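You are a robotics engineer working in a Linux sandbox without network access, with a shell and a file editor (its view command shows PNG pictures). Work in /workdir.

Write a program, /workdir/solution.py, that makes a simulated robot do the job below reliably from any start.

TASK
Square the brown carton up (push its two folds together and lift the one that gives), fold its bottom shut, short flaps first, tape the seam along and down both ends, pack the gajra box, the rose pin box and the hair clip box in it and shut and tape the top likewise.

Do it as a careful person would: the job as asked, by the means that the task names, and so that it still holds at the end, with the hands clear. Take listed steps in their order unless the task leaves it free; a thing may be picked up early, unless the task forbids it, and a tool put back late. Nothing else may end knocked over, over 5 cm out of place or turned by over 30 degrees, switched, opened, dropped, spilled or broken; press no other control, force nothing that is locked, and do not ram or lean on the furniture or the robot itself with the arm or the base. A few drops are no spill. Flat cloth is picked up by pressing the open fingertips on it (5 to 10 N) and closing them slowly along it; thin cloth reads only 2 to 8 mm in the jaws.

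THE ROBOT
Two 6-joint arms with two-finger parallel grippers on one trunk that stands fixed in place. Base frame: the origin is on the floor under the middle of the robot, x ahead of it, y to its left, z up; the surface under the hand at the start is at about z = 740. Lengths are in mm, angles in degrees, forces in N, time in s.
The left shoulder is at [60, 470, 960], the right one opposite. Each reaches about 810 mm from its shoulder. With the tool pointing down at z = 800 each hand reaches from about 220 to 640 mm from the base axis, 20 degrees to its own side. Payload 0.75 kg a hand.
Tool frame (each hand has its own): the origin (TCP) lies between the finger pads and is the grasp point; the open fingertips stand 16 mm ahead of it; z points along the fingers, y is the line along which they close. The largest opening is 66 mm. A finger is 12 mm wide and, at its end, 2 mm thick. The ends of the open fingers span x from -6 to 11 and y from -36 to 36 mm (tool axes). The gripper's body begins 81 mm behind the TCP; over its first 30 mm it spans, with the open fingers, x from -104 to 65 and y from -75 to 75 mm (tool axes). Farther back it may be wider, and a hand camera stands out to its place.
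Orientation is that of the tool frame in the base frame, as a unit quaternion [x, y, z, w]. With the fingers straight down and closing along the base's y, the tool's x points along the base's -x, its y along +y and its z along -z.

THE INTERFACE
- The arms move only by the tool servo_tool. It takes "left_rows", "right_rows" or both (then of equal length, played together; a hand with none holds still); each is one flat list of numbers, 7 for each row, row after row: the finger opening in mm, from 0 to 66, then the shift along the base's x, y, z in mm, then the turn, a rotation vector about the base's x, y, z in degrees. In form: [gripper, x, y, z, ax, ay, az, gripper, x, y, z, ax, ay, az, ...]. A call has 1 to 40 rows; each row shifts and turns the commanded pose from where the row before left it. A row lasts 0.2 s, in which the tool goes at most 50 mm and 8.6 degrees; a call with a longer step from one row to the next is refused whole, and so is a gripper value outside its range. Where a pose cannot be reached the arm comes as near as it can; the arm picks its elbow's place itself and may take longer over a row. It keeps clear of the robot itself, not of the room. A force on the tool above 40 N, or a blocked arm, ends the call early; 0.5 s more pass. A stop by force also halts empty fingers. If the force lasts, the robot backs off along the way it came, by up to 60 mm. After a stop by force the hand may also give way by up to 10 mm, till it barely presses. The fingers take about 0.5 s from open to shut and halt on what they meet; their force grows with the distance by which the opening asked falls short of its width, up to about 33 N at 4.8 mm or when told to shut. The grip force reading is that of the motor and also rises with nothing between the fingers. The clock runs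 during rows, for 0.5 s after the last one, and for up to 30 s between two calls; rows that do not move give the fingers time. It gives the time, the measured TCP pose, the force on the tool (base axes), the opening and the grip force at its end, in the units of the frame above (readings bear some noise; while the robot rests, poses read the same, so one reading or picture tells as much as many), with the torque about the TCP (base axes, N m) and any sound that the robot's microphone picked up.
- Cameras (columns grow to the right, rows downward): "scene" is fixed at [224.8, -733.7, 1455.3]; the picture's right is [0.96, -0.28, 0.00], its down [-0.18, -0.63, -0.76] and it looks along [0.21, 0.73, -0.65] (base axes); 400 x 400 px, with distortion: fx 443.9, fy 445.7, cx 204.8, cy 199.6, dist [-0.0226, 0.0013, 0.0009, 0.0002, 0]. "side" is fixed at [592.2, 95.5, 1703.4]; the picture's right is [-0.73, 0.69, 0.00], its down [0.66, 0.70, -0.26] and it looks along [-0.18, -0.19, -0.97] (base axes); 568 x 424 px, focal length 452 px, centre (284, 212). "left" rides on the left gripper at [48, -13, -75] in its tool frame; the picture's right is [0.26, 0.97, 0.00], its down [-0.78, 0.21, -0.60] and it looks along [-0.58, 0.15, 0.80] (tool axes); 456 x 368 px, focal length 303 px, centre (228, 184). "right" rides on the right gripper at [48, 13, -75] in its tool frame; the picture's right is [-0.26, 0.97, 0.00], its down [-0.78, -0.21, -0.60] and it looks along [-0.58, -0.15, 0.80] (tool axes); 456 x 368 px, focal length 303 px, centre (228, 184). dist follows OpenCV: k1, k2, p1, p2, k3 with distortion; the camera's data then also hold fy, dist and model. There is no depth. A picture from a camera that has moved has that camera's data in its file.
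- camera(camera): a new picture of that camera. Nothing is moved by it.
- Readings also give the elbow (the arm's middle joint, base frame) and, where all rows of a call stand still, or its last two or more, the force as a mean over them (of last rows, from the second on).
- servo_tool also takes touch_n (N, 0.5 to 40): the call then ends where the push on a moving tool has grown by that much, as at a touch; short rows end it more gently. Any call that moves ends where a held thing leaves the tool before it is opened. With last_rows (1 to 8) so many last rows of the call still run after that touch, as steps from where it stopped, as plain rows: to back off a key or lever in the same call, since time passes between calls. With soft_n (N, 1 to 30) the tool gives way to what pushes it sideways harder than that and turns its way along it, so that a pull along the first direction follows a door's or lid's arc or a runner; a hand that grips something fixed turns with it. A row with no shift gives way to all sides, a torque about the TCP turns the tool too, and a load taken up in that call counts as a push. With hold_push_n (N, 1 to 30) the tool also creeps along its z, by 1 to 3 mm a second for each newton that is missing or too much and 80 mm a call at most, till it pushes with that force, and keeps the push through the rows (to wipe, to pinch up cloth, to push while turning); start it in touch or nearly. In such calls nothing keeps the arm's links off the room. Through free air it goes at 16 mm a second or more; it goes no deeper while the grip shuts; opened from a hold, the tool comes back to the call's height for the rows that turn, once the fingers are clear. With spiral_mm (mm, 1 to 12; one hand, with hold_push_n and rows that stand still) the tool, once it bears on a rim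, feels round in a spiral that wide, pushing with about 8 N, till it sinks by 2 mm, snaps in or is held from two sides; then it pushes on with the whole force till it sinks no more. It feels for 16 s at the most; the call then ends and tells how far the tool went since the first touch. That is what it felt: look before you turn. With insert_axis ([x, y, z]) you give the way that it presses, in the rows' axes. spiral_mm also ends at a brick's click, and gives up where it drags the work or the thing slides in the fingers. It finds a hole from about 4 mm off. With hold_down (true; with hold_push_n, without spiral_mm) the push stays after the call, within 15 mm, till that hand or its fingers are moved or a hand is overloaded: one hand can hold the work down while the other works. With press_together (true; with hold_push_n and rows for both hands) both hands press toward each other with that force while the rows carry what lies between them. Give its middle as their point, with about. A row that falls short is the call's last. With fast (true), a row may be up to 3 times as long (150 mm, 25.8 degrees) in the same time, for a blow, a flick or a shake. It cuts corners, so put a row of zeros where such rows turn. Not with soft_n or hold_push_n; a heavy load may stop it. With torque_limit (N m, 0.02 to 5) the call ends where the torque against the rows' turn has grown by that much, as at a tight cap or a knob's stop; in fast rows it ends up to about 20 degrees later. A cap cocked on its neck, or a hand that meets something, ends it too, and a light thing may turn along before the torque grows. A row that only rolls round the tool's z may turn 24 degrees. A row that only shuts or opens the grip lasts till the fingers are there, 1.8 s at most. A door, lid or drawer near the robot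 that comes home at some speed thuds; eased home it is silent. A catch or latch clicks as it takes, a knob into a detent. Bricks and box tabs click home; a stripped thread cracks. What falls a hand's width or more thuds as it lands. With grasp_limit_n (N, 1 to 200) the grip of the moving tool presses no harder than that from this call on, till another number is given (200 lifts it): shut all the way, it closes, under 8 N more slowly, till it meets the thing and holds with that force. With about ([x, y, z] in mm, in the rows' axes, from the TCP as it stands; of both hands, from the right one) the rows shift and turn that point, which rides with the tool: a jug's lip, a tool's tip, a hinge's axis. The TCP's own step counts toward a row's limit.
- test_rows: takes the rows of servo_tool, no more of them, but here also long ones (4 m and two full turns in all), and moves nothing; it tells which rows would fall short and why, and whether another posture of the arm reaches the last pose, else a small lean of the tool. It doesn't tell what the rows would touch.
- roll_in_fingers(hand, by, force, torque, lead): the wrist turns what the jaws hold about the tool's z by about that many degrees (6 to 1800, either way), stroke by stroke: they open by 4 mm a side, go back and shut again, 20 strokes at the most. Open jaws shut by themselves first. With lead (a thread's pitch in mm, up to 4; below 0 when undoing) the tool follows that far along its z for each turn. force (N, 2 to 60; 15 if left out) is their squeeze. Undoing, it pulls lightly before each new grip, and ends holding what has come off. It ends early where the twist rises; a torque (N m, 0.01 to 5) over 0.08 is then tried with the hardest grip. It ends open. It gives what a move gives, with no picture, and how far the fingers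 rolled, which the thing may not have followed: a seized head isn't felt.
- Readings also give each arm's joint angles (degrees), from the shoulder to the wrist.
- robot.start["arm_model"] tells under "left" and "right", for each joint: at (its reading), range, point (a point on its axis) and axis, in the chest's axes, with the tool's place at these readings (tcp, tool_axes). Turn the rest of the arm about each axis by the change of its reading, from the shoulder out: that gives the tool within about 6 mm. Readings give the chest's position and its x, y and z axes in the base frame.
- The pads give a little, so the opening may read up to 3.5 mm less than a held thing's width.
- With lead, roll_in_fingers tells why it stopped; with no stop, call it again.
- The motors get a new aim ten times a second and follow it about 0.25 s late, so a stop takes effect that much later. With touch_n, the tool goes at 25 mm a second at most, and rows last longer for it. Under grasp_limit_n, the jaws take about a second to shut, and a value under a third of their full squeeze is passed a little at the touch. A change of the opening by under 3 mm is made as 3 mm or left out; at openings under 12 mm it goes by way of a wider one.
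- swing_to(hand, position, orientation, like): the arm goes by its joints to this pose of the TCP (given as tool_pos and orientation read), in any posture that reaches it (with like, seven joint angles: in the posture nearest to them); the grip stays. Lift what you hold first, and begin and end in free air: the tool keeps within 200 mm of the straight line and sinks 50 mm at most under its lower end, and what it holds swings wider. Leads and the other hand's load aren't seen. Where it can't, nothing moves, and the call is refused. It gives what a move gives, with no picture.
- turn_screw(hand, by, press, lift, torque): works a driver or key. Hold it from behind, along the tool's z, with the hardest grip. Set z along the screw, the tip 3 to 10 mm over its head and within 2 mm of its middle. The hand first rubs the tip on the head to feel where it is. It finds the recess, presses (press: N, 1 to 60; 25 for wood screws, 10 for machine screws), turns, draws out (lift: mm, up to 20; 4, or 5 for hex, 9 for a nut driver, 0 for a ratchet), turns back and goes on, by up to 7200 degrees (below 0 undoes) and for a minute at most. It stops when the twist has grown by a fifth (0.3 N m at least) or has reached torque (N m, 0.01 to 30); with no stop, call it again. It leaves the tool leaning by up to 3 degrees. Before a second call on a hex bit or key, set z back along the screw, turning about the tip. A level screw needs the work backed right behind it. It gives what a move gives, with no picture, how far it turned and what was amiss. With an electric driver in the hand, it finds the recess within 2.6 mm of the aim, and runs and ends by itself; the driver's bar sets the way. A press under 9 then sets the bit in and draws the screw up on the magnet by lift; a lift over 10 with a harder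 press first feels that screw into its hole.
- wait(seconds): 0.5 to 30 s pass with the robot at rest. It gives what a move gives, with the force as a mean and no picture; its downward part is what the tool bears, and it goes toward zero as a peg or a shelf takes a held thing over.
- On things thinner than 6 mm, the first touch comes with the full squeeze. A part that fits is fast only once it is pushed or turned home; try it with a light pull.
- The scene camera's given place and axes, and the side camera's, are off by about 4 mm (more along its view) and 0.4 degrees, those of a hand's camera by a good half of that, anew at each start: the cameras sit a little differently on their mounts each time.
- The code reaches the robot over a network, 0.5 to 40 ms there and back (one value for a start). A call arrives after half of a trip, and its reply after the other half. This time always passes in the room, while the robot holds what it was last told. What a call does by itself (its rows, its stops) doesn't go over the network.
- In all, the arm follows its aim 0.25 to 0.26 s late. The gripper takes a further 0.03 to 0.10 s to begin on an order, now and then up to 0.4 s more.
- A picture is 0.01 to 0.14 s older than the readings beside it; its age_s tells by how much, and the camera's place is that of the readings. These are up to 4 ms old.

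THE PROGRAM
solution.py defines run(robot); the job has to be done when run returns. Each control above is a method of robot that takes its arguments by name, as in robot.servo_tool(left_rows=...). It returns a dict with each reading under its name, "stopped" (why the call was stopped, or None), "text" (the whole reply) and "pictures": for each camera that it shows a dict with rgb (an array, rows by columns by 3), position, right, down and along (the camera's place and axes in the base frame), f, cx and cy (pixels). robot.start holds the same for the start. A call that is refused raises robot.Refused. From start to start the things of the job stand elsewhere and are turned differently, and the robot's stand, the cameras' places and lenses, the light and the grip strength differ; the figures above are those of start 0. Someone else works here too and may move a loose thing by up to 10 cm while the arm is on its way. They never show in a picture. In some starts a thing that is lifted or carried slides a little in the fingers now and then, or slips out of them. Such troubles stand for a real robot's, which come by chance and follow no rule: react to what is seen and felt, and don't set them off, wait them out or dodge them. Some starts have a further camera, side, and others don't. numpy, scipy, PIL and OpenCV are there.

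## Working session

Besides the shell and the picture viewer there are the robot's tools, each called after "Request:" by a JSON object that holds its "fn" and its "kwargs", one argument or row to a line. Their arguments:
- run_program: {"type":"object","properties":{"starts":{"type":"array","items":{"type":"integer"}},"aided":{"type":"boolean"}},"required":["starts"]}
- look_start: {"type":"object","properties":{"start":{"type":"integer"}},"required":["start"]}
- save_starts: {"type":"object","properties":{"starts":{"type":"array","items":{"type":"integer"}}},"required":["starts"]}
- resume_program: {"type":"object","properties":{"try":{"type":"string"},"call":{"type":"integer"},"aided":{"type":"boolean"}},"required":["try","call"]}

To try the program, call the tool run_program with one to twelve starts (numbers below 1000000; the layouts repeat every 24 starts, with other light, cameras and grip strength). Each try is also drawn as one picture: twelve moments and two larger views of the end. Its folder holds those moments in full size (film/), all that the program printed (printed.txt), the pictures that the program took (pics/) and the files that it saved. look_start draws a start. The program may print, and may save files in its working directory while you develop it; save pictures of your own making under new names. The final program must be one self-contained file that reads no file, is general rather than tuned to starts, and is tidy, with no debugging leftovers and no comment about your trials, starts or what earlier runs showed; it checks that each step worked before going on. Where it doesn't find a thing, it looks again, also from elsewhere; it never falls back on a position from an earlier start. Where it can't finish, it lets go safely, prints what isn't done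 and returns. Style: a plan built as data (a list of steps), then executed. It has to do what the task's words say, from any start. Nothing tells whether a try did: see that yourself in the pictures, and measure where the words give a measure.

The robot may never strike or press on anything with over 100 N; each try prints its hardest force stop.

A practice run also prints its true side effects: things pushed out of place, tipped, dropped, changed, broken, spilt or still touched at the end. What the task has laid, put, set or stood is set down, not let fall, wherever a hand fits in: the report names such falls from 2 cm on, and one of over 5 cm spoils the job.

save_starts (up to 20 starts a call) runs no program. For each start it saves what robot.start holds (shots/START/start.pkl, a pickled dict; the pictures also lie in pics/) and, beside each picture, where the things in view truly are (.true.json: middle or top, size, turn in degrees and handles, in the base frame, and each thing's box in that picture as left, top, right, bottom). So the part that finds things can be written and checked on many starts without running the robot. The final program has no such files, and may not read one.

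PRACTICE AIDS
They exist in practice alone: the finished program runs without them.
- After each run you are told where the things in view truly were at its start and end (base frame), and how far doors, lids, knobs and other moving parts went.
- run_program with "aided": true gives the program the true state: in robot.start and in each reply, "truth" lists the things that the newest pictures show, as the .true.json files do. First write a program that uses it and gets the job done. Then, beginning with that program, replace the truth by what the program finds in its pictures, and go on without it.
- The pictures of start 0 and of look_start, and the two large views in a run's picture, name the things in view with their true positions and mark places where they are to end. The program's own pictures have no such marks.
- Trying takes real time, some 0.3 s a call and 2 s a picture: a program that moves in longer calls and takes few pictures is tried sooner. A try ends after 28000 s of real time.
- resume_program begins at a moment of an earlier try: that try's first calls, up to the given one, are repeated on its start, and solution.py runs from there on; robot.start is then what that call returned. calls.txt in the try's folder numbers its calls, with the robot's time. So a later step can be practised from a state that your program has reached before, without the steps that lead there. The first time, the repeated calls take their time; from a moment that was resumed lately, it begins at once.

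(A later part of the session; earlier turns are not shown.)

```bash
cd /workdir && ls && wc -l src/*.py && head -c 6000 runs/077_start1/log.txt | cut -c1-230
```

```text
b.py
core.py
crop.py
d1.py
dev.py
dry.py
dry2.py
dump.py
e1.py
e10.py
e10b.py
e11.py
e12.py
e12b.py
e13.py
e14.py
e15.py
e16.py
e17.py
e18.py
e19.py
e2.py
e20.py
e21.py
e22.py
e23.py
e24.py
e25.py
e26.py
e27.py
e28.py
e29.py
e3.py
e30.py
e31.py
e4.py
e5.py
e6.py
e7.py
e8.py
e9.py
f2.py
flap.py
fric.py
fric2.py
g2.py
gun.py
jl.py
last.sh
lay.py
lib0.py
log.txt
mk.sh
mont.py
pics
res.py
runs
sc2.py
sc3.py
sc4.py
sc5.py
sc6.py
scan.py
shots
sil.py
solution.py
src
start0
t1.py
t2.py
t3.py
t4.py
t5.py
t6.py
t7.py
v
vis.py
x1.py
  269 src/core.py
  125 src/dev.py
  247 src/eyes.py
    8 src/head.py
  708 src/job.py
   78 src/moves.py
  180 src/shapes.py
 1615 total
== 8 tape the bottom [367|172] L[273 -3 908] e[-2 -3 3] F[1 -2 20] g65 T 364,-10,170 sh89 f90,90,90,90
  gun red t 469,-477,2 err -2,4,0
   [376|178] L[273 -3 908] e[-2 -3 2] F[1 -2 20] g65 R[426 -496 742] e[-1 0 -1] F[0 -1 2] g55 T 364,-10,170 sh89 f90,90,90,90
   [378|180] L[273 -3 908] e[-2 -3 2] F[1 -2 20] g65 R[425 -494 741] e[-2 2 -2] F[0 0 0] g20 T 364,-10,170 sh89 f90,90,90,90
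   [381|182] L[273 -3 908] e[-2 -3 2] F[0 -2 20] g65 R[428 -495 899] e[1 2 -4] F[1 0 -6] g20 T 364,-10,170 sh89 f90,90,90,90
  nose -1,-3 sw2 364,-10,170 sh89 f90,90,90,90 roller[-66. 5. 41.] lean16 sw1 tw-7 rel[5. -1. -6.]
  nose 2,2 sw1 364,-10,170 sh89 f90,90,90,90 roller[-67. 4. 32.] lean15 sw4 tw-6 rel[4. -1. -6.]
   HEARD rip
   [401|192] L[274 -2 908] e[-1 -2 2] F[3 -4 18] g66 R[422 -2 1118] e[-1 -1 14] F[-1 -1 4] g19 T 364,-9,169 sh89 f90,90,90,90 roller[-66. 12. 12.] lean16 sw7 tw-8 rel[4. -1. -6.]
   HEARD rip
   [403|194] L[274 -2 908] e[-1 -2 2] F[2 -4 18] g66 R[383 5 1116] e[0 0 9] F[3 2 -1] g19 T 364,-9,169 sh89 f90,90,90,90 roller[-36. 9. 11.] lean19 sw7 tw-8 rel[4. -1. -6.]
   HEARD rip
   [405|196] L[274 -2 908] e[-1 -2 2] F[1 -3 19] g66 R[346 9 1114] e[0 -1 9] F[3 2 0] g19 T 364,-9,169 sh89 f90,90,90,90 roller[-9. 8. 11.] lean21 sw7 tw-8 rel[4. -2. -7.]
   [406|198] L[274 -2 908] e[-1 -2 2] F[2 -3 20] g66 R[345 12 1143] e[-1 2 -5] F[0 -1 -7] g19 lag36 T 364,-9,169 sh89 f90,90,90,90 roller[-2. 4. 40.] lean20 sw5 tw-9 rel[5. -1. -7.]
   [408|200] L[273 -1 947] e[-2 0 -8] F[0 1 -5] g66 lag29 R[344 11 1150] e[-2 1 1] F[0 -1 -4] g19 lag30 T 360,-8,168 sh89 f90,90,90,90 roller[-8. 5. 47.] lean20 sw6 tw-9 rel[4. -1. -7.]
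   [417|203] L[366 42 911] e[-2 0 6] F[-1 1 20] g50 lag26 R[343 11 1156] e[-2 1 8] F[1 1 -4] g19 T 360,-8,168 sh89 f90,90,90,90 roller[-5. 35. 55.] lean21 sw14 tw-7 rel[-1. -9. -6.]
  carton 355,-6,170 sh88 f90,90,90,90 err -4,1,2 T 360,-8,168 sh89 f90,90,90,90
   HEARD snap
   [424|207] L[366 42 912] e[-2 0 7] F[-2 2 20] g50 lag26 R[591 -31 1130] e[-2 -1 4] F[-6 -2 -5] g19 lag26 T 360,-8,168 sh89 f90,90,90,90 roller[-136. 29. 37.] lean-14 sw10 tw0 rel[0. -7. -7.]
   [426|209] L[366 42 912] e[-2 0 7] F[-2 1 20] g50 lag26 R[611 -33 1037] e[-2 0 2] F[-5 -3 -4] g19 lag27 T 360,-8,168 sh89 f90,90,90,90 roller[-134. 31. -42.] lean-22 sw9 tw2 rel[-1. -7. -6.]
   [429|211] L[366 42 912] e[-2 0 7] F[-2 2 20] g50 lag26 R[569 -37 1029] e[15 -14 -3] F[10 2 -6] g21 lag44 T 360,-8,168 sh89 f90,90,90,90 roller[-117. 25. -62.] lean-14 sw11 tw4 rel[-0. -8. -12.]
   [430|213] L[366 42 912] e[-2 0 7] F[-2 1 20] g50 lag26 R[561 -33 1045] e[12 -11 -7] F[9 2 -6] g21 lag44 T 360,-8,168 sh89 f90,90,90,90 roller[-115. 25. -50.] lean-12 sw10 tw3 rel[ 0. -7. -13.]
   [431|215] L[366 42 912] e[-2 0 7] F[-2 1 21] g50 lag26 R[558 -34 1046] e[14 -13 -6] F[9 1 -6] g21 lag44 T 360,-8,168 sh89 f90,90,90,90 roller[-115. 21. -49.] lean-11 sw10 tw3 rel[-0. -7. -13.]
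   [432|217] L[366 42 912] e[-2 0 7] F[-2 1 21] g50 lag26 R[554 -35 1048] e[14 -14 -4] F[9 1 -4] g22 lag43 T 360,-8,168 sh89 f90,90,90,90 roller[-115. 21. -49.] lean-10 sw10 tw4 rel[-0. -7. -14.]
   [433|219] L[366 42 912] e[-2 0 7] F[-2 1 20] g50 lag26 R[549 -34 1047] e[15 -14 -5] F[9 2 -5] g22 lag44 T 360,-8,168 sh89 f90,90,90,90 roller[-114. 19. -51.] lean-9 sw10 tw3 rel[ 0. -7. -15.]
   HEARD rip
   [434|221] L[366 42 912] e[-2 0 7] F[-2 2 21] g50 lag26 R[532 -30 1074] e[15 -14 -7] F[10 2 -6] g22 lag45 T 360,-8,168 sh89 f90,90,90,90 roller[-115. 15. -31.] lean-3 sw8 tw1 rel[ 1. -5. -16.]
   [435|223] L[366 42 912] e[-2 0 7] F[-2 1 20] g50 lag26 R[529 -30 1075] e[16 -14 -7] F[10 1 -4] g22 lag45 T 360,-8,168 sh89 f90,90,90,90 roller[-115. 17. -30.] lean-3 sw9 tw3 rel[-0. -6. -16.]
   [436|225] L[366 42 912] e[-2 0 7] F[-2 1 20] g50 lag26 R[529 -30 1075] e[16 -14 -7] F[9 1 -5] g22 lag45 T 360,-8,168 sh89 f90,90,90,90 roller[-115. 17. -30.] lean-3 sw9 tw3 rel[-0. -6. -16.]
   [437|227] L[366 42 912] e[-2 0 7] F[-2 2 20] g50 lag26 R[529 -30 1075] e[16 -14 -7] F[9 1 -5] g22 lag45 T 360,-8,168 sh89 f90,90,90,90 roller[-115. 17. -30.] lean-3 sw9 tw3 rel[-0. -6. -16.]
   [438|229] L[366 42 912] e[-2 0 7] F[-2 1 20] g50 lag26 R[532 -23 1104] e[3 -4 1] F[-2 -2 -4] g21 T 360,-8,168 sh89 f90,90,90,90 roller[-114. 23. -2.] lean-3 sw9 tw-0 rel[ 1. -5. -12.]
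   [439|231] L[366 42 911] e[-2 0 6] F[-2 1 21] g50 lag26 R[523 -20 1115] e[5 -3 -4] F[6 2 -4] g19 lag36 T 360,-8,168 sh89 f90,90,90,90 roller[-106. 22. 8.] lean-3 sw8 tw-2 rel[1. -5. -8.]
   [441|233] L[366 42 912] e[-2 0 7] F[-1 2 20] g50 lag26 R[483 -16 1122] e[7 -6 0] F[6 1 -3] g19 lag32 T 360,-8,168 sh89 f90,90,90,90 roller[-103. 19. 10.] lean7 sw9 tw-5 rel[3. -5. -8.]
   [442|235] L[366 42 911] e[-2 0 6] F[-1 2 21] g50 lag26 R[458 -12 1116] e[8 -7 12] F[6 2 1] g19 T 360,-8,168 sh89 f90,90,90,90 roller[-107. 19. 6.] lean15 sw9 tw-5 rel[3. -4. -8.]
   [443|237] L[366 42 911] e[-2 0 6] F[-1 1 21] g50 lag26 R[455 -12 1116] e[5 -7 16] F[4 0 2] g19 T 360,-8,168 sh89 f90,90,90,90 roller[-107. 19. 5.] lean16 sw10 tw-6 rel[3. -4. -8.]
   [444|239] L[366 42 912] e[-2 0 7] F[-1 1 20] g50 lag26 R[458 -11 1099] e[9 -7 4] F[5 0 -3] g20 T 360,-8,168 sh89 f90,90,90,90 roller[-116. 18. -12.] lean18 sw9 tw-6 rel[ 5. -5. -10.]
   HEARD rip
   [445|241] L[366 42 912] e[-2 0 7] F[-2 2 20] g50 lag26 R[459 -11 1092] e[9 -6 3] F[4 0 -1] g20 T 360,-8,168 sh89 f90,90,90,90 roller[-116. 14. -18.] lean18 sw8 tw-7 rel[ 5. -4. -10.]
   HEARD rip rip
   [448|243] L[366 42 912] e[-2 0 7] F[-2 1 21] g50 lag26 R[412 -8 1079] e[22 -14 -2] F[10 1 -5] g23 lag39 T 360,-8,168 sh89 f90,90,90,90 roller[-116. 12. -19.] lean31 sw8 tw-5 rel[ 3. -6. -18.]
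   [448|245] L[366 42 912] e[-2 0 7] F[-1 2 20] g50 lag26 R[411 -8 1079] e[21 -13 0] F[7 0 -4] g23 lag35 T 360,-8,168 sh89 f90,90,90,90 roller[-116. 10. -18.] lean32 sw8 tw-6 rel[ 4. -5. -18.]
   [449|247] L[366 42 912] e[-2 0 7] F[-2 1 20] g50 lag26 R[410 -8 1079] e[21 -13 0] F[7 0 -5] g23 lag35 T 360,-8,168 sh89 f90,90,90,90 roller[-115. 12. -18.] lean32 sw9 tw-6 rel[ 5. -5. -18.]
   [450|249] L[
```

```bash
cd /workdir && cat src/job.py
```

```text
# ---------------------------------------------------------------- the job

SEAM_YAW, FOLD_YAW = 162.0, 150.0
GUN_WEIGHT = Z * 3.3
# postures of the right arm that turn the gun nose down and pass the straight wrist
TURNING = [vec(5, -5, 92, 0, 70, 0), vec(5, -5, 92, 0, 22, 0), vec(5, -5, 92, 0, -22, 0), vec(10, -5, 90, -60, -26, 60)]
# the roller's way: along the seam, above it, the gun's lean, the side it presses on, and the rips due by then
TACK = [(-70, 0, 15, "top", 1), (-40, 0, 18, "top", 0), (-10, 0, 20, "top", 0), (-10, 45, 20, None, 0)]
STRIP = [(-145, 45, -15, None, 0), (-145, -34, -22, None, 0),
         (-86, -36, -22, "far", 0), (-86, -20, -20, "far", 1), (-88, 0, -15, "far", 2),
         (-96, 14, -10, None, 0), (-102, 24, -5, None, 0), (-92, 20, 5, None, 0),
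         (-90, 0, 12, "top", 3), (-50, 0, 18, "top", 0), (-10, 0, 24, "top", 0), (25, 0, 30, "top", 0),
         (55, 0, 35, "top", 0), (78, 0, 40, "top", 0), (94, 0, 46, "top", 12),
         (112, 16, 56, None, 0), (126, 14, 65, None, 0), (126, -14, 67, None, 0),
         (94, -16, 67, "near", 13), (94, -44, 67, "near", 14),
         (96, -46, 45, None, 0), (98, -44, 36, None, 0), (140, -35, 42, None, 0), (140, 55, 42, None, 0), (40, 70, 25, None, 0)]


class Job:
    def __init__(self, robot):
        self.rig = Rig(robot)
        self.eyes = Eyes(self.rig)
        self.carton = self.gun = self.leaflet = None
        self.boxes, self.packed, self.furniture, self.rests = {}, [], [], {}
        self.front = self.edge = self.gun_grip = self.gun_hold = None
        self.attempt = 0

    # ------------------------------------------------------------ moving

    def obstacles(self, *without):
        things = [self.carton, self.gun, self.leaflet, *self.boxes.values()]
        return self.furniture + [block for thing in things if thing and not any(thing is other for other in without)
                                 for block in thing.blocks()]

    def other_arm(self, hand):
        other = HANDS[hand == "left"]
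        return arm_blocks(other, self.rig.q[other])

    def must(self, **move):
        if not self.rig.move(**move):
            raise Trouble(f"a move ended early ({self.rig.reading['stopped'] or 'out of reach'})")

    def glide(self, hand, stops, opening, push):
        """Takes a hand by its joints through these postures."""
        path = joint_path(hand, [self.rig.q[hand]] + stops)
        self.must(**{hand: [Way(*chain(hand, q)[:2], opening, push) for q in path]}, step=45, turn=8, rest=1, free=0.7)

    def go(self, hand, way, without=(), load=None):
        """Takes a hand through free air to a waypoint, round what is known to be in the way."""
        opening = self.rig.goal[hand].grip if way.grip is None else way.grip
        if self.rig.q[hand][4] < 0:
            self.rig.swing(hand, self.rig.q[hand] * vec(1, 1, 1, 0, 0, 0) + vec(0, -20, 0, 0, 40, 0))
        first, last = self.rig.q[hand], joints(hand, way.tip, way.R)
        stops = route(hand, first, last, self.obstacles(*without) + self.other_arm(hand), opening, load)
        self.glide(hand, stops[1:], opening, way.push)

    def rest(self, *hands):
        for hand in hands or HANDS:
            if np.linalg.norm(self.rig.goal[hand].tip - self.rests[hand].tip) > 20:
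                self.go(hand, self.rests[hand])

    def back_off(self, hand, distance, opening=None):
        self.rig.shift(hand, -self.rig.goal[hand].R[:, 2] * distance, opening, step=15)

    def pinch(self, hand):
        self.rig.grip(hand, 0)
        if not 1 < self.rig.width(hand) < 9:
            raise Trouble("the fingers did not get the card")

    def pick(self, hand, options, what, *without):
        found = choose(hand, options, self.obstacles(*without) + self.other_arm(hand))
        if found is None:
            raise Trouble(f"the {hand} hand cannot get at {what}")
        return found

    # ------------------------------------------------------------ looking

    def find_box(self, name, views=None):
        views = views or self.eyes.views()
        found = self.eyes.search(views, [Box(0, 0, yaw, name, BOXES[name]) for yaw in (0, 45, 90, 135)],
                                 ((190, 800), (-480, 330)))
        if not found:
            raise Trouble(f"the {name} is not to be seen")
        self.boxes[name] = found
        return found

    def find_gun(self, views=None):
        views = views or self.eyes.views()
        guesses = [Gun(*(az(yaw) * along)[:2], yaw) for yaw in (-20, 20) for along in (-35, 60)]
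        found = self.eyes.search(views, guesses, ((200, 700), (-690, -280)))
        if not found:
            raise Trouble("the tape gun is not to be seen")
        self.gun = found
        return found

    def find_carton(self, *keys, **changes):
        """Fits the carton near where it should be."""
        found = self.eyes.refine(self.eyes.views(), replace(self.carton, **changes), ("x", "y", "yaw") + keys, 12)
        if not found:
            raise Trouble("the carton is not where it should be")
        self.carton = found
        return found

    def survey(self):
        for hand in HANDS:
            self.rests[hand] = self.eyes.out_of_view(hand)
            self.go(hand, self.rests[hand])
        eyes, views = self.eyes, self.eyes.views()
        self.leaflet = eyes.find_leaflet(views)
        self.carton = eyes.search(views, [Carton(0, 0, yaw) for yaw in (-120, -90, -60)], ((250, 560), (-420, 60)))
        if not self.carton:
            raise Trouble("the flat carton is not to be seen")
        self.carton.yaw = wrap(self.carton.yaw + 90, 180) - 90
        eyes.settle(views, self.carton)
        self.find_gun(views)
        leftmost = max(self.find_box(name, views).y for name in BOXES)
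        self.edge = eyes.find_edge(views, 90, np.arange(leftmost + 20, 360, 2), np.arange(-760, -320, 5))
        self.front = -eyes.find_edge(views, 180, np.arange(-350, -170, 2), np.arange(20, 760, 5) - self.edge)
        self.furniture = [Block((self.front + 400, self.edge - 600, TABLE - 50), np.eye(3), (800, 1200, 100)),
                          Block((20, 0, 780), np.eye(3), (300, 1200, 100))]

    # ------------------------------------------------------------ where the work is done

    def squeeze_spot(self):
        x = min(max(420, self.front + 100), self.leaflet.x - 135)
        return Carton(x, min(self.gun.y + 305, self.edge - 385), -84)

    def fold_spot(self):
        y = min(max(-165, self.gun.y + 265), self.edge - 275)
        return Carton(min(max(370, self.front + 105), self.leaflet.x - 160), y, FOLD_YAW, "bottom up", 90)

    def seam_spot(self):
        x = min(max(350, self.front + 108), self.leaflet.x - 175)
        return Carton(x, min(-25, self.edge - 185), SEAM_YAW, "bottom up", 90)

    def work_area(self):
        flat, seam = self.squeeze_spot(), self.seam_spot()
        return [self.carton.block(0, 0, TABLE, (360, 250, 50)), flat.block(0, 0, TABLE, (360, 250, 50)),
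                flat.block(-235, 0, TABLE, (140, 110, 50)), seam.block(0, 0, TABLE, (250, 190, 50))]

    # ------------------------------------------------------------ the small boxes

    def grips(self, box, depth):
        for turn, tilt, along, side in product((0, 180), (0, 15, 30, 42, -15), (0, -15), (0, -10, 10)):
            turned = replace(box, yaw=box.yaw + turn)
            way = box_grip(turned, tilt, along, side, depth)
            yield (abs(tilt) / 8 + abs(along) / 4 + abs(side) / 2, [way.shifted(Z * 50, 66), way.shifted(0, 66)],
                   (turned, dict(tilt=tilt, along=along, side=side, depth=depth)))

    def pull_closer(self, box):
        """Drags a box that cannot be gripped where it lies toward the left shoulder."""
        top = box.at(z=TABLE + box.size[2])
        options = []
        for heading, tilt in product(range(60, 200, 15), (30, 42)):
            moved = replace(box, x=box.x + 70 * cos(heading), y=box.y + 70 * sin(heading))
            way = Way(top + az(heading) * 8, leaning(level(top - SHOULDER["left"]), tilt), 24, -Z * 5)
            ways = [way.shifted(Z * 40, 24), way, way.shifted(az(heading) * 70, 24, way.push + az(heading) * 2)]
            if self.is_free(moved, self.obstacles(box)[2:], 3):
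                options.append((abs(wrap(heading - azimuth(SHOULDER["left"] - top))) / 5, ways, ways))
        ways = self.pick("left", options, "the " + box.name, box)
        self.go("left", ways[0])
        self.must(left=ways[1:] + [ways[2].shifted(Z * 50)], step=8)

    def take_box(self, hand, name, choices):
        """Grips and lifts a box. Returns it, turned as the grip takes it, and the grip."""
        for attempt in range(5):
            box = self.find_box(name)
            found = choose(hand, choices(box), self.obstacles(box))
            if not found:
                self.pull_closer(box)
                self.rest("left")
                continue
            turned, grip = found
            self.go(hand, box_grip(turned, **grip).shifted(Z * 45, 66))
            seen = self.eyes.close_look(hand, turned)
            if not seen:
                self.rest(hand)
                continue
            way = box_grip(seen, **grip)
            self.must(**{hand: [way.shifted(Z * 35), way]}, step=8, rest=1)
            self.rig.move(**{hand: way.shifted(0, 0)}, rest=7, options={"grasp_limit_n": 9})
            if abs(self.rig.width(hand) - box.size[1]) < 7:
                self.must(**{hand: way.shifted(Z * 55)}, step=10)
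                return seen, {**grip, "side": 0}
            self.must(**{hand: [way.shifted(0, 66)] * 3 + [way.shifted(Z * 55)]}, step=10)
            self.rest(hand)
        raise Trouble(f"the {name} could not be gripped")

    def load(self, box, grip):
        way = box_grip(box, **grip)
        return (box.faces().reshape(-1, 3) - way.tip) @ way.R

    def put_box(self, hand, box, grip):
        way = box_grip(box, **grip)
        self.go(hand, way.shifted(Z * 50), [self.boxes[box.name]], self.load(box, grip))
        self.must(**{hand: way.shifted(-Z)}, step=8, rest=1)
        self.release(hand, 66)
        self.must(**{hand: way.shifted(Z * 55)}, step=12)
        self.boxes[box.name] = box

    def release(self, hand, opening):
        self.rig.move(**{hand: self.rig.goal[hand].shifted(0, opening)}, rest=3, options={"grasp_limit_n": 200})

    def is_free(self, box, blocks, gap):
        rim = np.array([box.at(a * box.size[0] / 2, b * box.size[1] / 2, TABLE + 4)
                        for a in np.linspace(-1, 1, 7) for b in (-1, 1)])
        return (rim[:, 0].min() > self.front + 4 and rim[:, 1].max() < self.edge - 4
                and all(block.distance(rim).min() > gap for block in blocks))

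    def parking(self, box, grip):
        """A place for a box at the table's left edge, out of the way of the work."""
        others = self.obstacles(self.boxes[box.name])[2:]
        area, options = self.work_area(), []
        for x, inward, yaw in product(np.arange(30, 480, 10), (32, 40, 55, 70, 100, 130), range(0, 360, 30)):
            spot = replace(box, x=self.front + x, y=self.edge - inward, yaw=yaw)
            if self.is_free(spot, area, 0) and self.is_free(spot, others, 14):
                way = box_grip(spot, **grip)
                options.append((x / 20 + inward / 6, [way.shifted(Z * 50, 66), way.shifted(0, 66)], spot))
        return choose("left", options, self.obstacles(self.boxes[box.name]))

    def clear_table(self):
        """Moves the boxes that lie where the carton will be worked on."""
        for attempt in range(6):
            in_the_way = [box for box in self.boxes.values()
                          if min(block.distance(box.faces().reshape(-1, 3)).min() for block in self.work_area()) < -4]
            if not in_the_way:
                return self.rest("left")
            name = min(in_the_way, key=lambda box: box.x).name
            box, grip = self.take_box("left", name, lambda box: self.grips(box, 20))
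            self.put_box("left", self.parking(box, grip) or box, grip)
            self.rest("left")
        raise Trouble("there is no room for the boxes")

    # ------------------------------------------------------------ squaring up

    def slide_flat(self):
        """Drags the flat carton under both hands to where its folds can be reached."""
        goal = self.squeeze_spot()
        for attempt in range(4):
            carton = self.find_carton()
            if carton.apart(goal) < 14:
                return
            paths = {}
            for hand, end in zip(HANDS, (-1, 1)):
                options = []
                for along, across, tilt, turn in product((110, 145), (0, -45, -85), (0, 15, 30, 42), (0, -30, 30)):
                    a, b = (c.at(along * end, across, TABLE + 7) for c in (carton, goal))
                    way = Way(a, leaning(rot(Z, turn) @ level(a - SHOULDER[hand]), tilt), 0, -Z * 9)
                    pull = way.push + unit(b - a + 1e-3) * 3
                    ways = [way.shifted(Z * 40, 0), way, way.shifted(0, 0, pull), way.shifted(b - a, 0, pull),
                            way.shifted(b - a, 0, way.push), way.shifted(b - a + Z * 40, 0)]
                    options.append((tilt / 10 + abs(turn) / 15 + along / 30 - across / 30, ways, ways))
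                paths[hand] = self.pick(hand, options, "the flat carton", carton)
                self.go(hand, paths[hand][0])
            self.must(**{hand: path[1:] for hand, path in paths.items()}, step=7)
            self.carton = goal
            self.rest()
        raise Trouble("the flat carton does not slide into place")

    def squeeze_open(self):
        """Holds the left fold, pushes the right fold toward it and lifts it past square. The flat carton gives only
        when it is pushed right at its creases, so the height of the right one is measured from the table."""
        rig, carton = self.rig, self.find_carton()
        _, e, _, k = carton.frame()
        fold = carton.at(-170, 0, TABLE + 3)
        lift = min((rot(k, -12) @ tool(-Z, e * roll) for roll in (1, -1)), key=lambda R: abs(joints("right", fold, R)[5]))
        finger = lift[:, 1] * np.sign(lift[:, 1] @ e) * 30

        def stop(angle, force, roll, pitch):
            R = rot(e, pitch) @ rot(k, np.interp(angle, (30, 100), (30, 42))) @ tool(-Z, -e * roll)
            return Way(fold + e * 2, R, 0, e * force - Z * 3)

        def lifter(angle, force, height=0):
            corner = fold + e * (LENGTH + 1 + WIDTH * cos(angle)) + Z * (WIDTH * sin(angle) + height)
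            return Way(corner - finger, lift, 60, -unit(corner - fold) * force)

        roll, pitch = self.pick("left", [(abs(pitch) / 5, [stop(0, 0, roll, pitch).shifted(Z * z - e * 14) for z in (60, 5)],
                                         (roll, pitch)) for roll in (1, -1) for pitch in (0, 8, 16)], "the fold", carton)
        first = {"left": stop(0, 0, roll, pitch).shifted(-e * 16, 0, -Z * 2), "right": lifter(0, 0).shifted(e * 22 - Z, 60, -Z * 3)}
        for hand in HANDS:
            self.go(hand, first[hand].shifted(Z * 50, first[hand].grip))
< truncated lines 283-433 >
...       carton = self.carton
        hinge, o = carton.hinge("left")
        t, middle = az(carton.yaw), carton.at(z=hinge[2])
        R = tool(-Z * cos(60) - t * sin(60), o)

        def side(angle, opening=0, back=0, force=3):
            bent, share = rot(np.cross(o, Z), angle), np.clip(angle / 30, 0, 1)
            tip = hinge + bent @ (t * 62 + Z * 32 + o * CARD / 2 - R[:, 2] * back) - Z * 3 * share
            return Way(tip, bent @ R, opening, -Z * force * share - o * max(force - 3, 0))

        def pusher(angle, force=0, off=0):
            normal = -o * cos(angle) + Z * sin(angle)
            tip = middle - o * WIDTH / 2 - t * 3 + (Z * cos(angle) + o * sin(angle)) * 50 + normal * (7 + off)
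            return Way(tip, leaning(o, 35) @ HALF_TURN, 66, -normal * force)

        def straddle(height, across, force):
            return Way(middle + t * 78 + Z * (4 + height) + o * across, leaning(-t, 28), 66, -Z * force)

        presser = Way(middle - o * 10 - Z * 20, leaning(o, 15) @ HALF_TURN, 66)
        above = presser.shifted(-presser.R[:, 2] * 105, 66)
        self.go("right", above)
        self.go("left", side(carton.left, 44, 68))
        self.must(right=presser, left=side(carton.left, 44), step=10, rest=1)
        self.pinch("left")
        self.must(left=[side(angle) for angle in np.arange(carton.left, 46, 10)] + [side(52)], step=5, turn=4, rest=1)
        self.must(right=[above, pusher(0, 0, 30).shifted(Z * 50), pusher(0, 0, 25)], step=15)
        self.must(right=[pusher(0), pusher(0, 6), pusher(20, 8), pusher(40, 9)],
                  left=[side(52), side(52, force=7), side(52, force=8)], step=6)
        self.must(right=[pusher(60, 10), pusher(78, 11), pusher(93, 12)], left=[side(52, force=7), side(52, force=5), side(52)], step=6, rest=2)
        rig.move(left=side(50, 22, force=0), rest=2)
        self.must(left=side(48, 22, 70, 0), step=12)
        self.must(left=[rig.goal["left"].shifted(Z * 50), straddle(85, 22, 0).shifted(t * 30, 66), straddle(65, 22, 0)])
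        self.must(left=[straddle(43, 14, 4), straddle(32, 3, 6), straddle(17, -3, 9), straddle(0, -2, 13), straddle(0, 0, 15)], step=6, rest=2)
        self.must(right=[pusher(93, 0, 40).shifted(-o * 20), pusher(93, 0, 90).shifted(-o * 130)], step=15)
        self.carton = replace(carton, near=90, far=90, left=90, right=90)
        self.rest("right")
        self.find_carton()

    # ------------------------------------------------------------ the tape

    def take_gun(self):
        """Grips the handle from above, the hand's small camera toward the nose, and lets the gun hang."""
        for attempt in range(4):
            gun = self.find_gun()
            tip, R = gun.at(-43, -18, TABLE + 3), rot(Z, gun.yaw) @ DOWN @ HALF_TURN
            roll = joints("right", tip, R)[5]
            way = self.gun_grip = Way(tip, R @ rot(Z, np.clip(roll, -167, 167) - roll), 55)
            self.go("right", way.shifted(Z * 70, 55))
            if not self.still_there(gun):
                self.rest("right")
                continue
            self.must(right=way, step=10, rest=1)
            self.rig.grip("right", 0, 5)
            if self.holds_gun():
                self.rig.move(right=way.shifted(Z * 160, push=GUN_WEIGHT), step=12)
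            if self.holds_gun():
                self.glide("right", TURNING[:2], 0, GUN_WEIGHT)
                self.rig.swing("right", TURNING[2], GUN_WEIGHT)
                return self.glide("right", TURNING[3:], 0, GUN_WEIGHT)
            self.release("right", 55)
            self.back_off("right", 80)
            self.rest("right")
        raise Trouble("the tape gun could not be gripped")

    def still_there(self, thing):
        return True

    def holds_gun(self):
        return 14 < self.rig.width("right") < 28

    def put_gun(self):
        way = self.gun_grip
        above = way.shifted(Z * 160)
        self.glide("right", TURNING[:1:-1], 0, GUN_WEIGHT)
        self.rig.swing("right", TURNING[1], GUN_WEIGHT)
        self.glide("right", [TURNING[0], joints("right", above.tip, above.R)], 0, GUN_WEIGHT)
        self.must(right=[way.shifted(Z * 25, 0, GUN_WEIGHT), way.shifted(0, 0)], step=8, rest=2)
        self.release("right", 55)
        self.back_off("right", 80)
        self.rest("right")

    def roller(self, along, height, lean, offset=0):
        """The waypoint that puts the gun's roller over the seam, along and above its middle."""
        carton, G = self.carton, gun_axes(az(self.carton.yaw), lean)
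        place = carton.at(along, 0, carton.hinge("left")[0][2] + CARD + height) + offset
        return Way(place + G @ self.gun_hold.tip, G @ self.gun_hold.R, 0, GUN_WEIGHT)

    def aim_gun(self, find):
        """The gun pivots in the fingers, so where its roller is has to be seen."""
        for height in (45, 32, 32, 32):
            way = self.roller(-70, height, 15)
            self.must(right=way, step=12, turn=4, rest=1, free=0.7)
            expected = Nose(*self.carton.at(-70)[:2], self.carton.yaw, self.carton.hinge("left")[0][2] + CARD + height, 15)
            nose = find(expected)
            if nose:
                G = nose.axes()
                self.gun_hold = Way(G.T @ (way.tip - nose.at(0, nose.aside, nose.z)), G.T @ way.R)
                if height < 40 and max(abs(nose.aside), abs(nose.swing), abs(nose.z - expected.z)) < 8:
                    return
        raise Trouble("the gun's roller does not get over the seam")

    def stroke(self, steps):
        """Rolls the gun along, pressing deeper where the arm does not feel the card or no tape is heard to unroll.
        Returns how often it was heard."""
        t, rips = az(self.carton.yaw), 0
        normals, depths = {"far": -t, "top": Z, "near": t}, {"far": 0, "top": 0, "near": 0, None: 0}
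        for along, height, lean, side, due in steps:
            for attempt in range(4):
                offset = -Z * depths["top"] - (normals[side] * depths[side] if side in SHORT else 0)
                self.must(right=self.roller(along, height, lean, offset), step=6 if side else 9, turn=3.5)
                rips += self.rig.reading.get("heard", "").count("rip")
                if not side:
                    break
                lack = (10 if side == "top" else 17) - (self.rig.pose("right")[0] - self.rig.goal["right"].tip) @ normals[side]
                silent = due and rips < due
                depths[side] = np.clip(depths[side] + np.clip(lack, 5 if silent else -5, 8), -12, 24)
                if lack < 5 and not silent:
                    break
        return rips

    def tape(self):
        """Tacks the seam, moves the holding hand aside, and then runs one strip up, along and down."""
        rig = self.rig
        find = self.eyes.sight_along(self.carton)
        self.take_gun()
        self.gun_hold = Way(vec(-192, 44, -28), rot(Z, -6) @ DOWN @ HALF_TURN)
        ready = self.roller(-70, 60, 15)
        self.glide("right", [joints("right", ready.tip, ready.R, TURNING[3])], 0, GUN_WEIGHT)
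        self.aim_gun(find)
        if self.stroke(TACK) < 2:
            raise Trouble("the tape does not stick")
        self.must(left=rig.goal["left"].shifted(Z * 50), step=12)
        hinge, o = self.carton.hinge("left")
        hold = Way(hinge + Z * CARD - o * 18, leaning(-o, 52), 50, -Z * 12)
        self.go("left", hold.shifted(Z * 40 + o * 15, 50))
        self.must(left=hold, step=6, rest=2)
        for attempt in range(3):
            self.find_carton()
            if self.stroke(STRIP) >= 14:
                break
        self.must(left=hold.shifted(Z * 60 + o * 30), step=12)
        self.put_gun()
        self.rest("left")

    # ------------------------------------------------------------ turning over and packing

    def push_aside(self):
        """Pushes the shut carton to the right, where both hands get at its long walls."""
        for attempt in range(4):
            carton = self.find_carton()
            distance = carton.y - self.fold_spot().y
            if distance < 20:
                return
            o = carton.hinge("left")[1]
            way = Way(carton.at(z=850) + o * 78, leaning(-o, 50), 66)
            ways = [way.shifted(o * 25, 66), way.shifted(-Y * distance, 66)]
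            self.go("left", ways[0])
            self.must(left=[way, ways[1], ways[1].shifted(o * 30)], step=6)
            self.carton.y -= distance
            self.rest("left")
        raise Trouble("the carton does not slide")

    def turn_over(self):
        """Clamps the long walls between both hands and rolls the carton over."""
        carton, goal = self.find_carton(), self.fold_spot()
        o, middle, height = carton.hinge("left")[1], carton.at(z=829), 826
        shift = (goal.at() - carton.at()) * vec(1, 0, 0)
        best = (-np.inf, None)
        for way_round, rolls in product((1, -1), product((1, -1), repeat=2)):
            paths = {}
            for hand, side, roll in zip(HANDS, (1, -1), rolls):
                def at(gap, force, z, angle, f=0):
                    tip = (middle + shift * f + o * side * (WIDTH / 2 + CARD + gap)) * vec(1, 1, 0) + Z * z
                    return Way(tip, rot(o, angle * way_round) @ tool(-o * side, Z * roll), 22, -o * side * force)
                paths[hand] = ([at(22, 0, 829, 0), at(0, 8, 829, 0), at(0, 8, 865, 0)]
                               + [at(0, 8, 895, angle, angle / 180) for angle in range(20, 161, 20)]
                               + [at(0, 8, 865, 180, 1), at(0, 8, height, 180, 1), at(25, 0, height, 180, 1)])
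            best = max(best, (min(margin(hand, paths[hand]) for hand in HANDS), paths), key=lambda option: option[0])
        paths = best[1]
        for hand in HANDS:
            self.go(hand, paths[hand][0])
        self.must(**{hand: path[1] for hand, path in paths.items()}, step=4, rest=3)
        self.must(**{hand: path[2:-1] for hand, path in paths.items()}, step=8, turn=5, rest=2)
        self.must(**{hand: path[-1] for hand, path in paths.items()}, step=3, rest=1)
        self.carton = Carton(goal.x, carton.y, carton.yaw, "upright", 90)
        self.rest()
        self.find_carton()

    def open_flap(self):
        """Bends the left long flap outward to make room for the hand, holding the opposite wall."""
        self.bring_to(replace(self.fold_spot(), stance="upright", yaw=SEAM_YAW))
        carton = self.carton
        hinge, out = carton.hinge("right")
        options = [(0, [way.shifted(Z * 100, 45), way], way)
                   for way in (Way(hinge + out * CARD / 2 - Z * 8, tool(-Z, out * roll), 45) for roll in (1, -1))]
        hold = self.pick("right", options, "the long wall", carton)
        hinge, o = carton.hinge("left")
        options = []
        for turn, tilt in product((0, 15, 30, -15), (35, 45, 25)):
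            R = leaning(rot(Z, turn) @ -o, tilt)
            ways = [Way(hinge + o * across + Z * height, R, 0, push) for across, height, push in
                    ((-15, 95, 0 * Z), (-25, 50, 0 * Z), (5, 42, o * 2), (30, 28, o * 2 - Z * 2), (42, 5, -Z * 4),
                     (42, -18, -Z * 4))]
            options.append((abs(turn) / 10 + abs(tilt - 35) / 5, ways, ways))
        ways = self.pick("left", options, "the long flap", carton)
        self.go("right", hold.shifted(Z * 100, 45))
        self.must(right=hold, step=12)
        self.pinch("right")
        self.go("left", ways[0])
        self.must(left=ways[1:], step=5, rest=15)
        self.must(left=[ways[-1].shifted(Z * 45), ways[-1].shifted(Z * 100)], step=10)
        self.release("right", 45)
        self.back_off("right", 100)
        self.carton.left = -58
        self.rest()
        self.find_carton("left")

    def pack(self, name, slot):
        """The left hand sets a box down beside the carton, and the right one puts it in, crosswise."""
        carton = self.find_carton()
        box, grip = self.take_box("left", name, lambda box: self.grips(box, 20))
        others, options = self.obstacles(self.boxes[name]), []
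        for x, y, yaw in product(np.arange(60, 220, 20), np.arange(-70, 90, 15), range(0, 360, 30)):
            spot = replace(box, x=self.front + x, y=y, yaw=yaw)
            way = box_grip(spot, **grip)
            reach = max(np.linalg.norm(spot.at(z=960) - SHOULDER["right"]) - 540, 0)
            if reach < 42 and self.is_free(spot, others[2:], 18):
                options.append((reach / 6, [way.shifted(Z * 50, 66), way.shifted(0, 66)], spot))
        options = [option for option in options if choose("right", self.packing_grips(option[2]), others)]
        self.put_box("left", self.pick("left", options, "a place to hand the box over", self.boxes[name]), grip)
        self.rest("left")
        carton = self.find_carton()
        box, grip = self.take_box("right", name, self.packing_grips)
        t, o = az(carton.yaw), carton.hinge("left")[1]
        inside = replace(box, x=carton.x, y=carton.y, yaw=azimuth(o), foot=TABLE + 2 * CARD)
        level_grip = box_grip(inside, **grip)
        spare = (WIDTH - box.size[0]) / 2
        R = rot(np.cross(Z, t), -25 * slot) @ level_grip.R
        seat = Way(level_grip.tip + t * 55 * slot + Z * (10 * abs(slot) + 2) + o * max(spare - 10, 0), R)
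        up = -R[:, 2] / -R[2, 2]
        ways = [seat.shifted(up * height + o * across) for height, across in ((175, 10), (100, 10), (70, 2), (0, 0))]
        self.go("right", ways[0], [self.boxes[name]], self.load(box, grip))
        self.eyes.view("right"); self.eyes.views()
        self.must(right=ways[1:], step=7, rest=2)
        self.release("right", min(box.size[1] + 14, 66))
        self.must(right=[way.shifted(0) for way in ways[2::-1]], step=12)
        self.packed.append(self.boxes.pop(name))
        self.rest("right")

    def packing_grips(self, box):
        for turn in (0, 180):
            turned, grip = replace(box, yaw=box.yaw + turn), dict(tilt=0, along=12, side=0, depth=15)
            way = box_grip(turned, **grip)
            yield 0, [way.shifted(Z * 50, 66), way.shifted(0, 66)], (turned, grip)


PLAN = [
    ("look over the table", Job.survey),
    ("move the boxes out of the way", Job.clear_table),
    ("slide the flat carton into place", Job.slide_flat),
    ("push the folds together", Job.squeeze_open),
    ("stand the carton up", Job.stand_up),
    ("square the carton", Job.bend_square),
    ("fold the bottom's short flaps", Job.fold_short_flaps),
    ("shut the bottom's long flaps", Job.shut_long_flaps),
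    ("tape the bottom", Job.tape),
    ("push the carton aside", Job.push_aside),
    ("turn the carton over", Job.turn_over),
    ("open a long flap wide", Job.open_flap),
    ("pack the gajra box", Job.pack, "gajra box", -1),
    ("pack the hair clip box", Job.pack, "hair clip box", 1),
    ("pack the rose pin box", Job.pack, "rose pin box", 0),
    ("fold the top's short flaps", Job.fold_short_flaps),
    ("shut the top's long flaps", Job.shut_long_flaps),
    ("tape the top", Job.tape),
]
```

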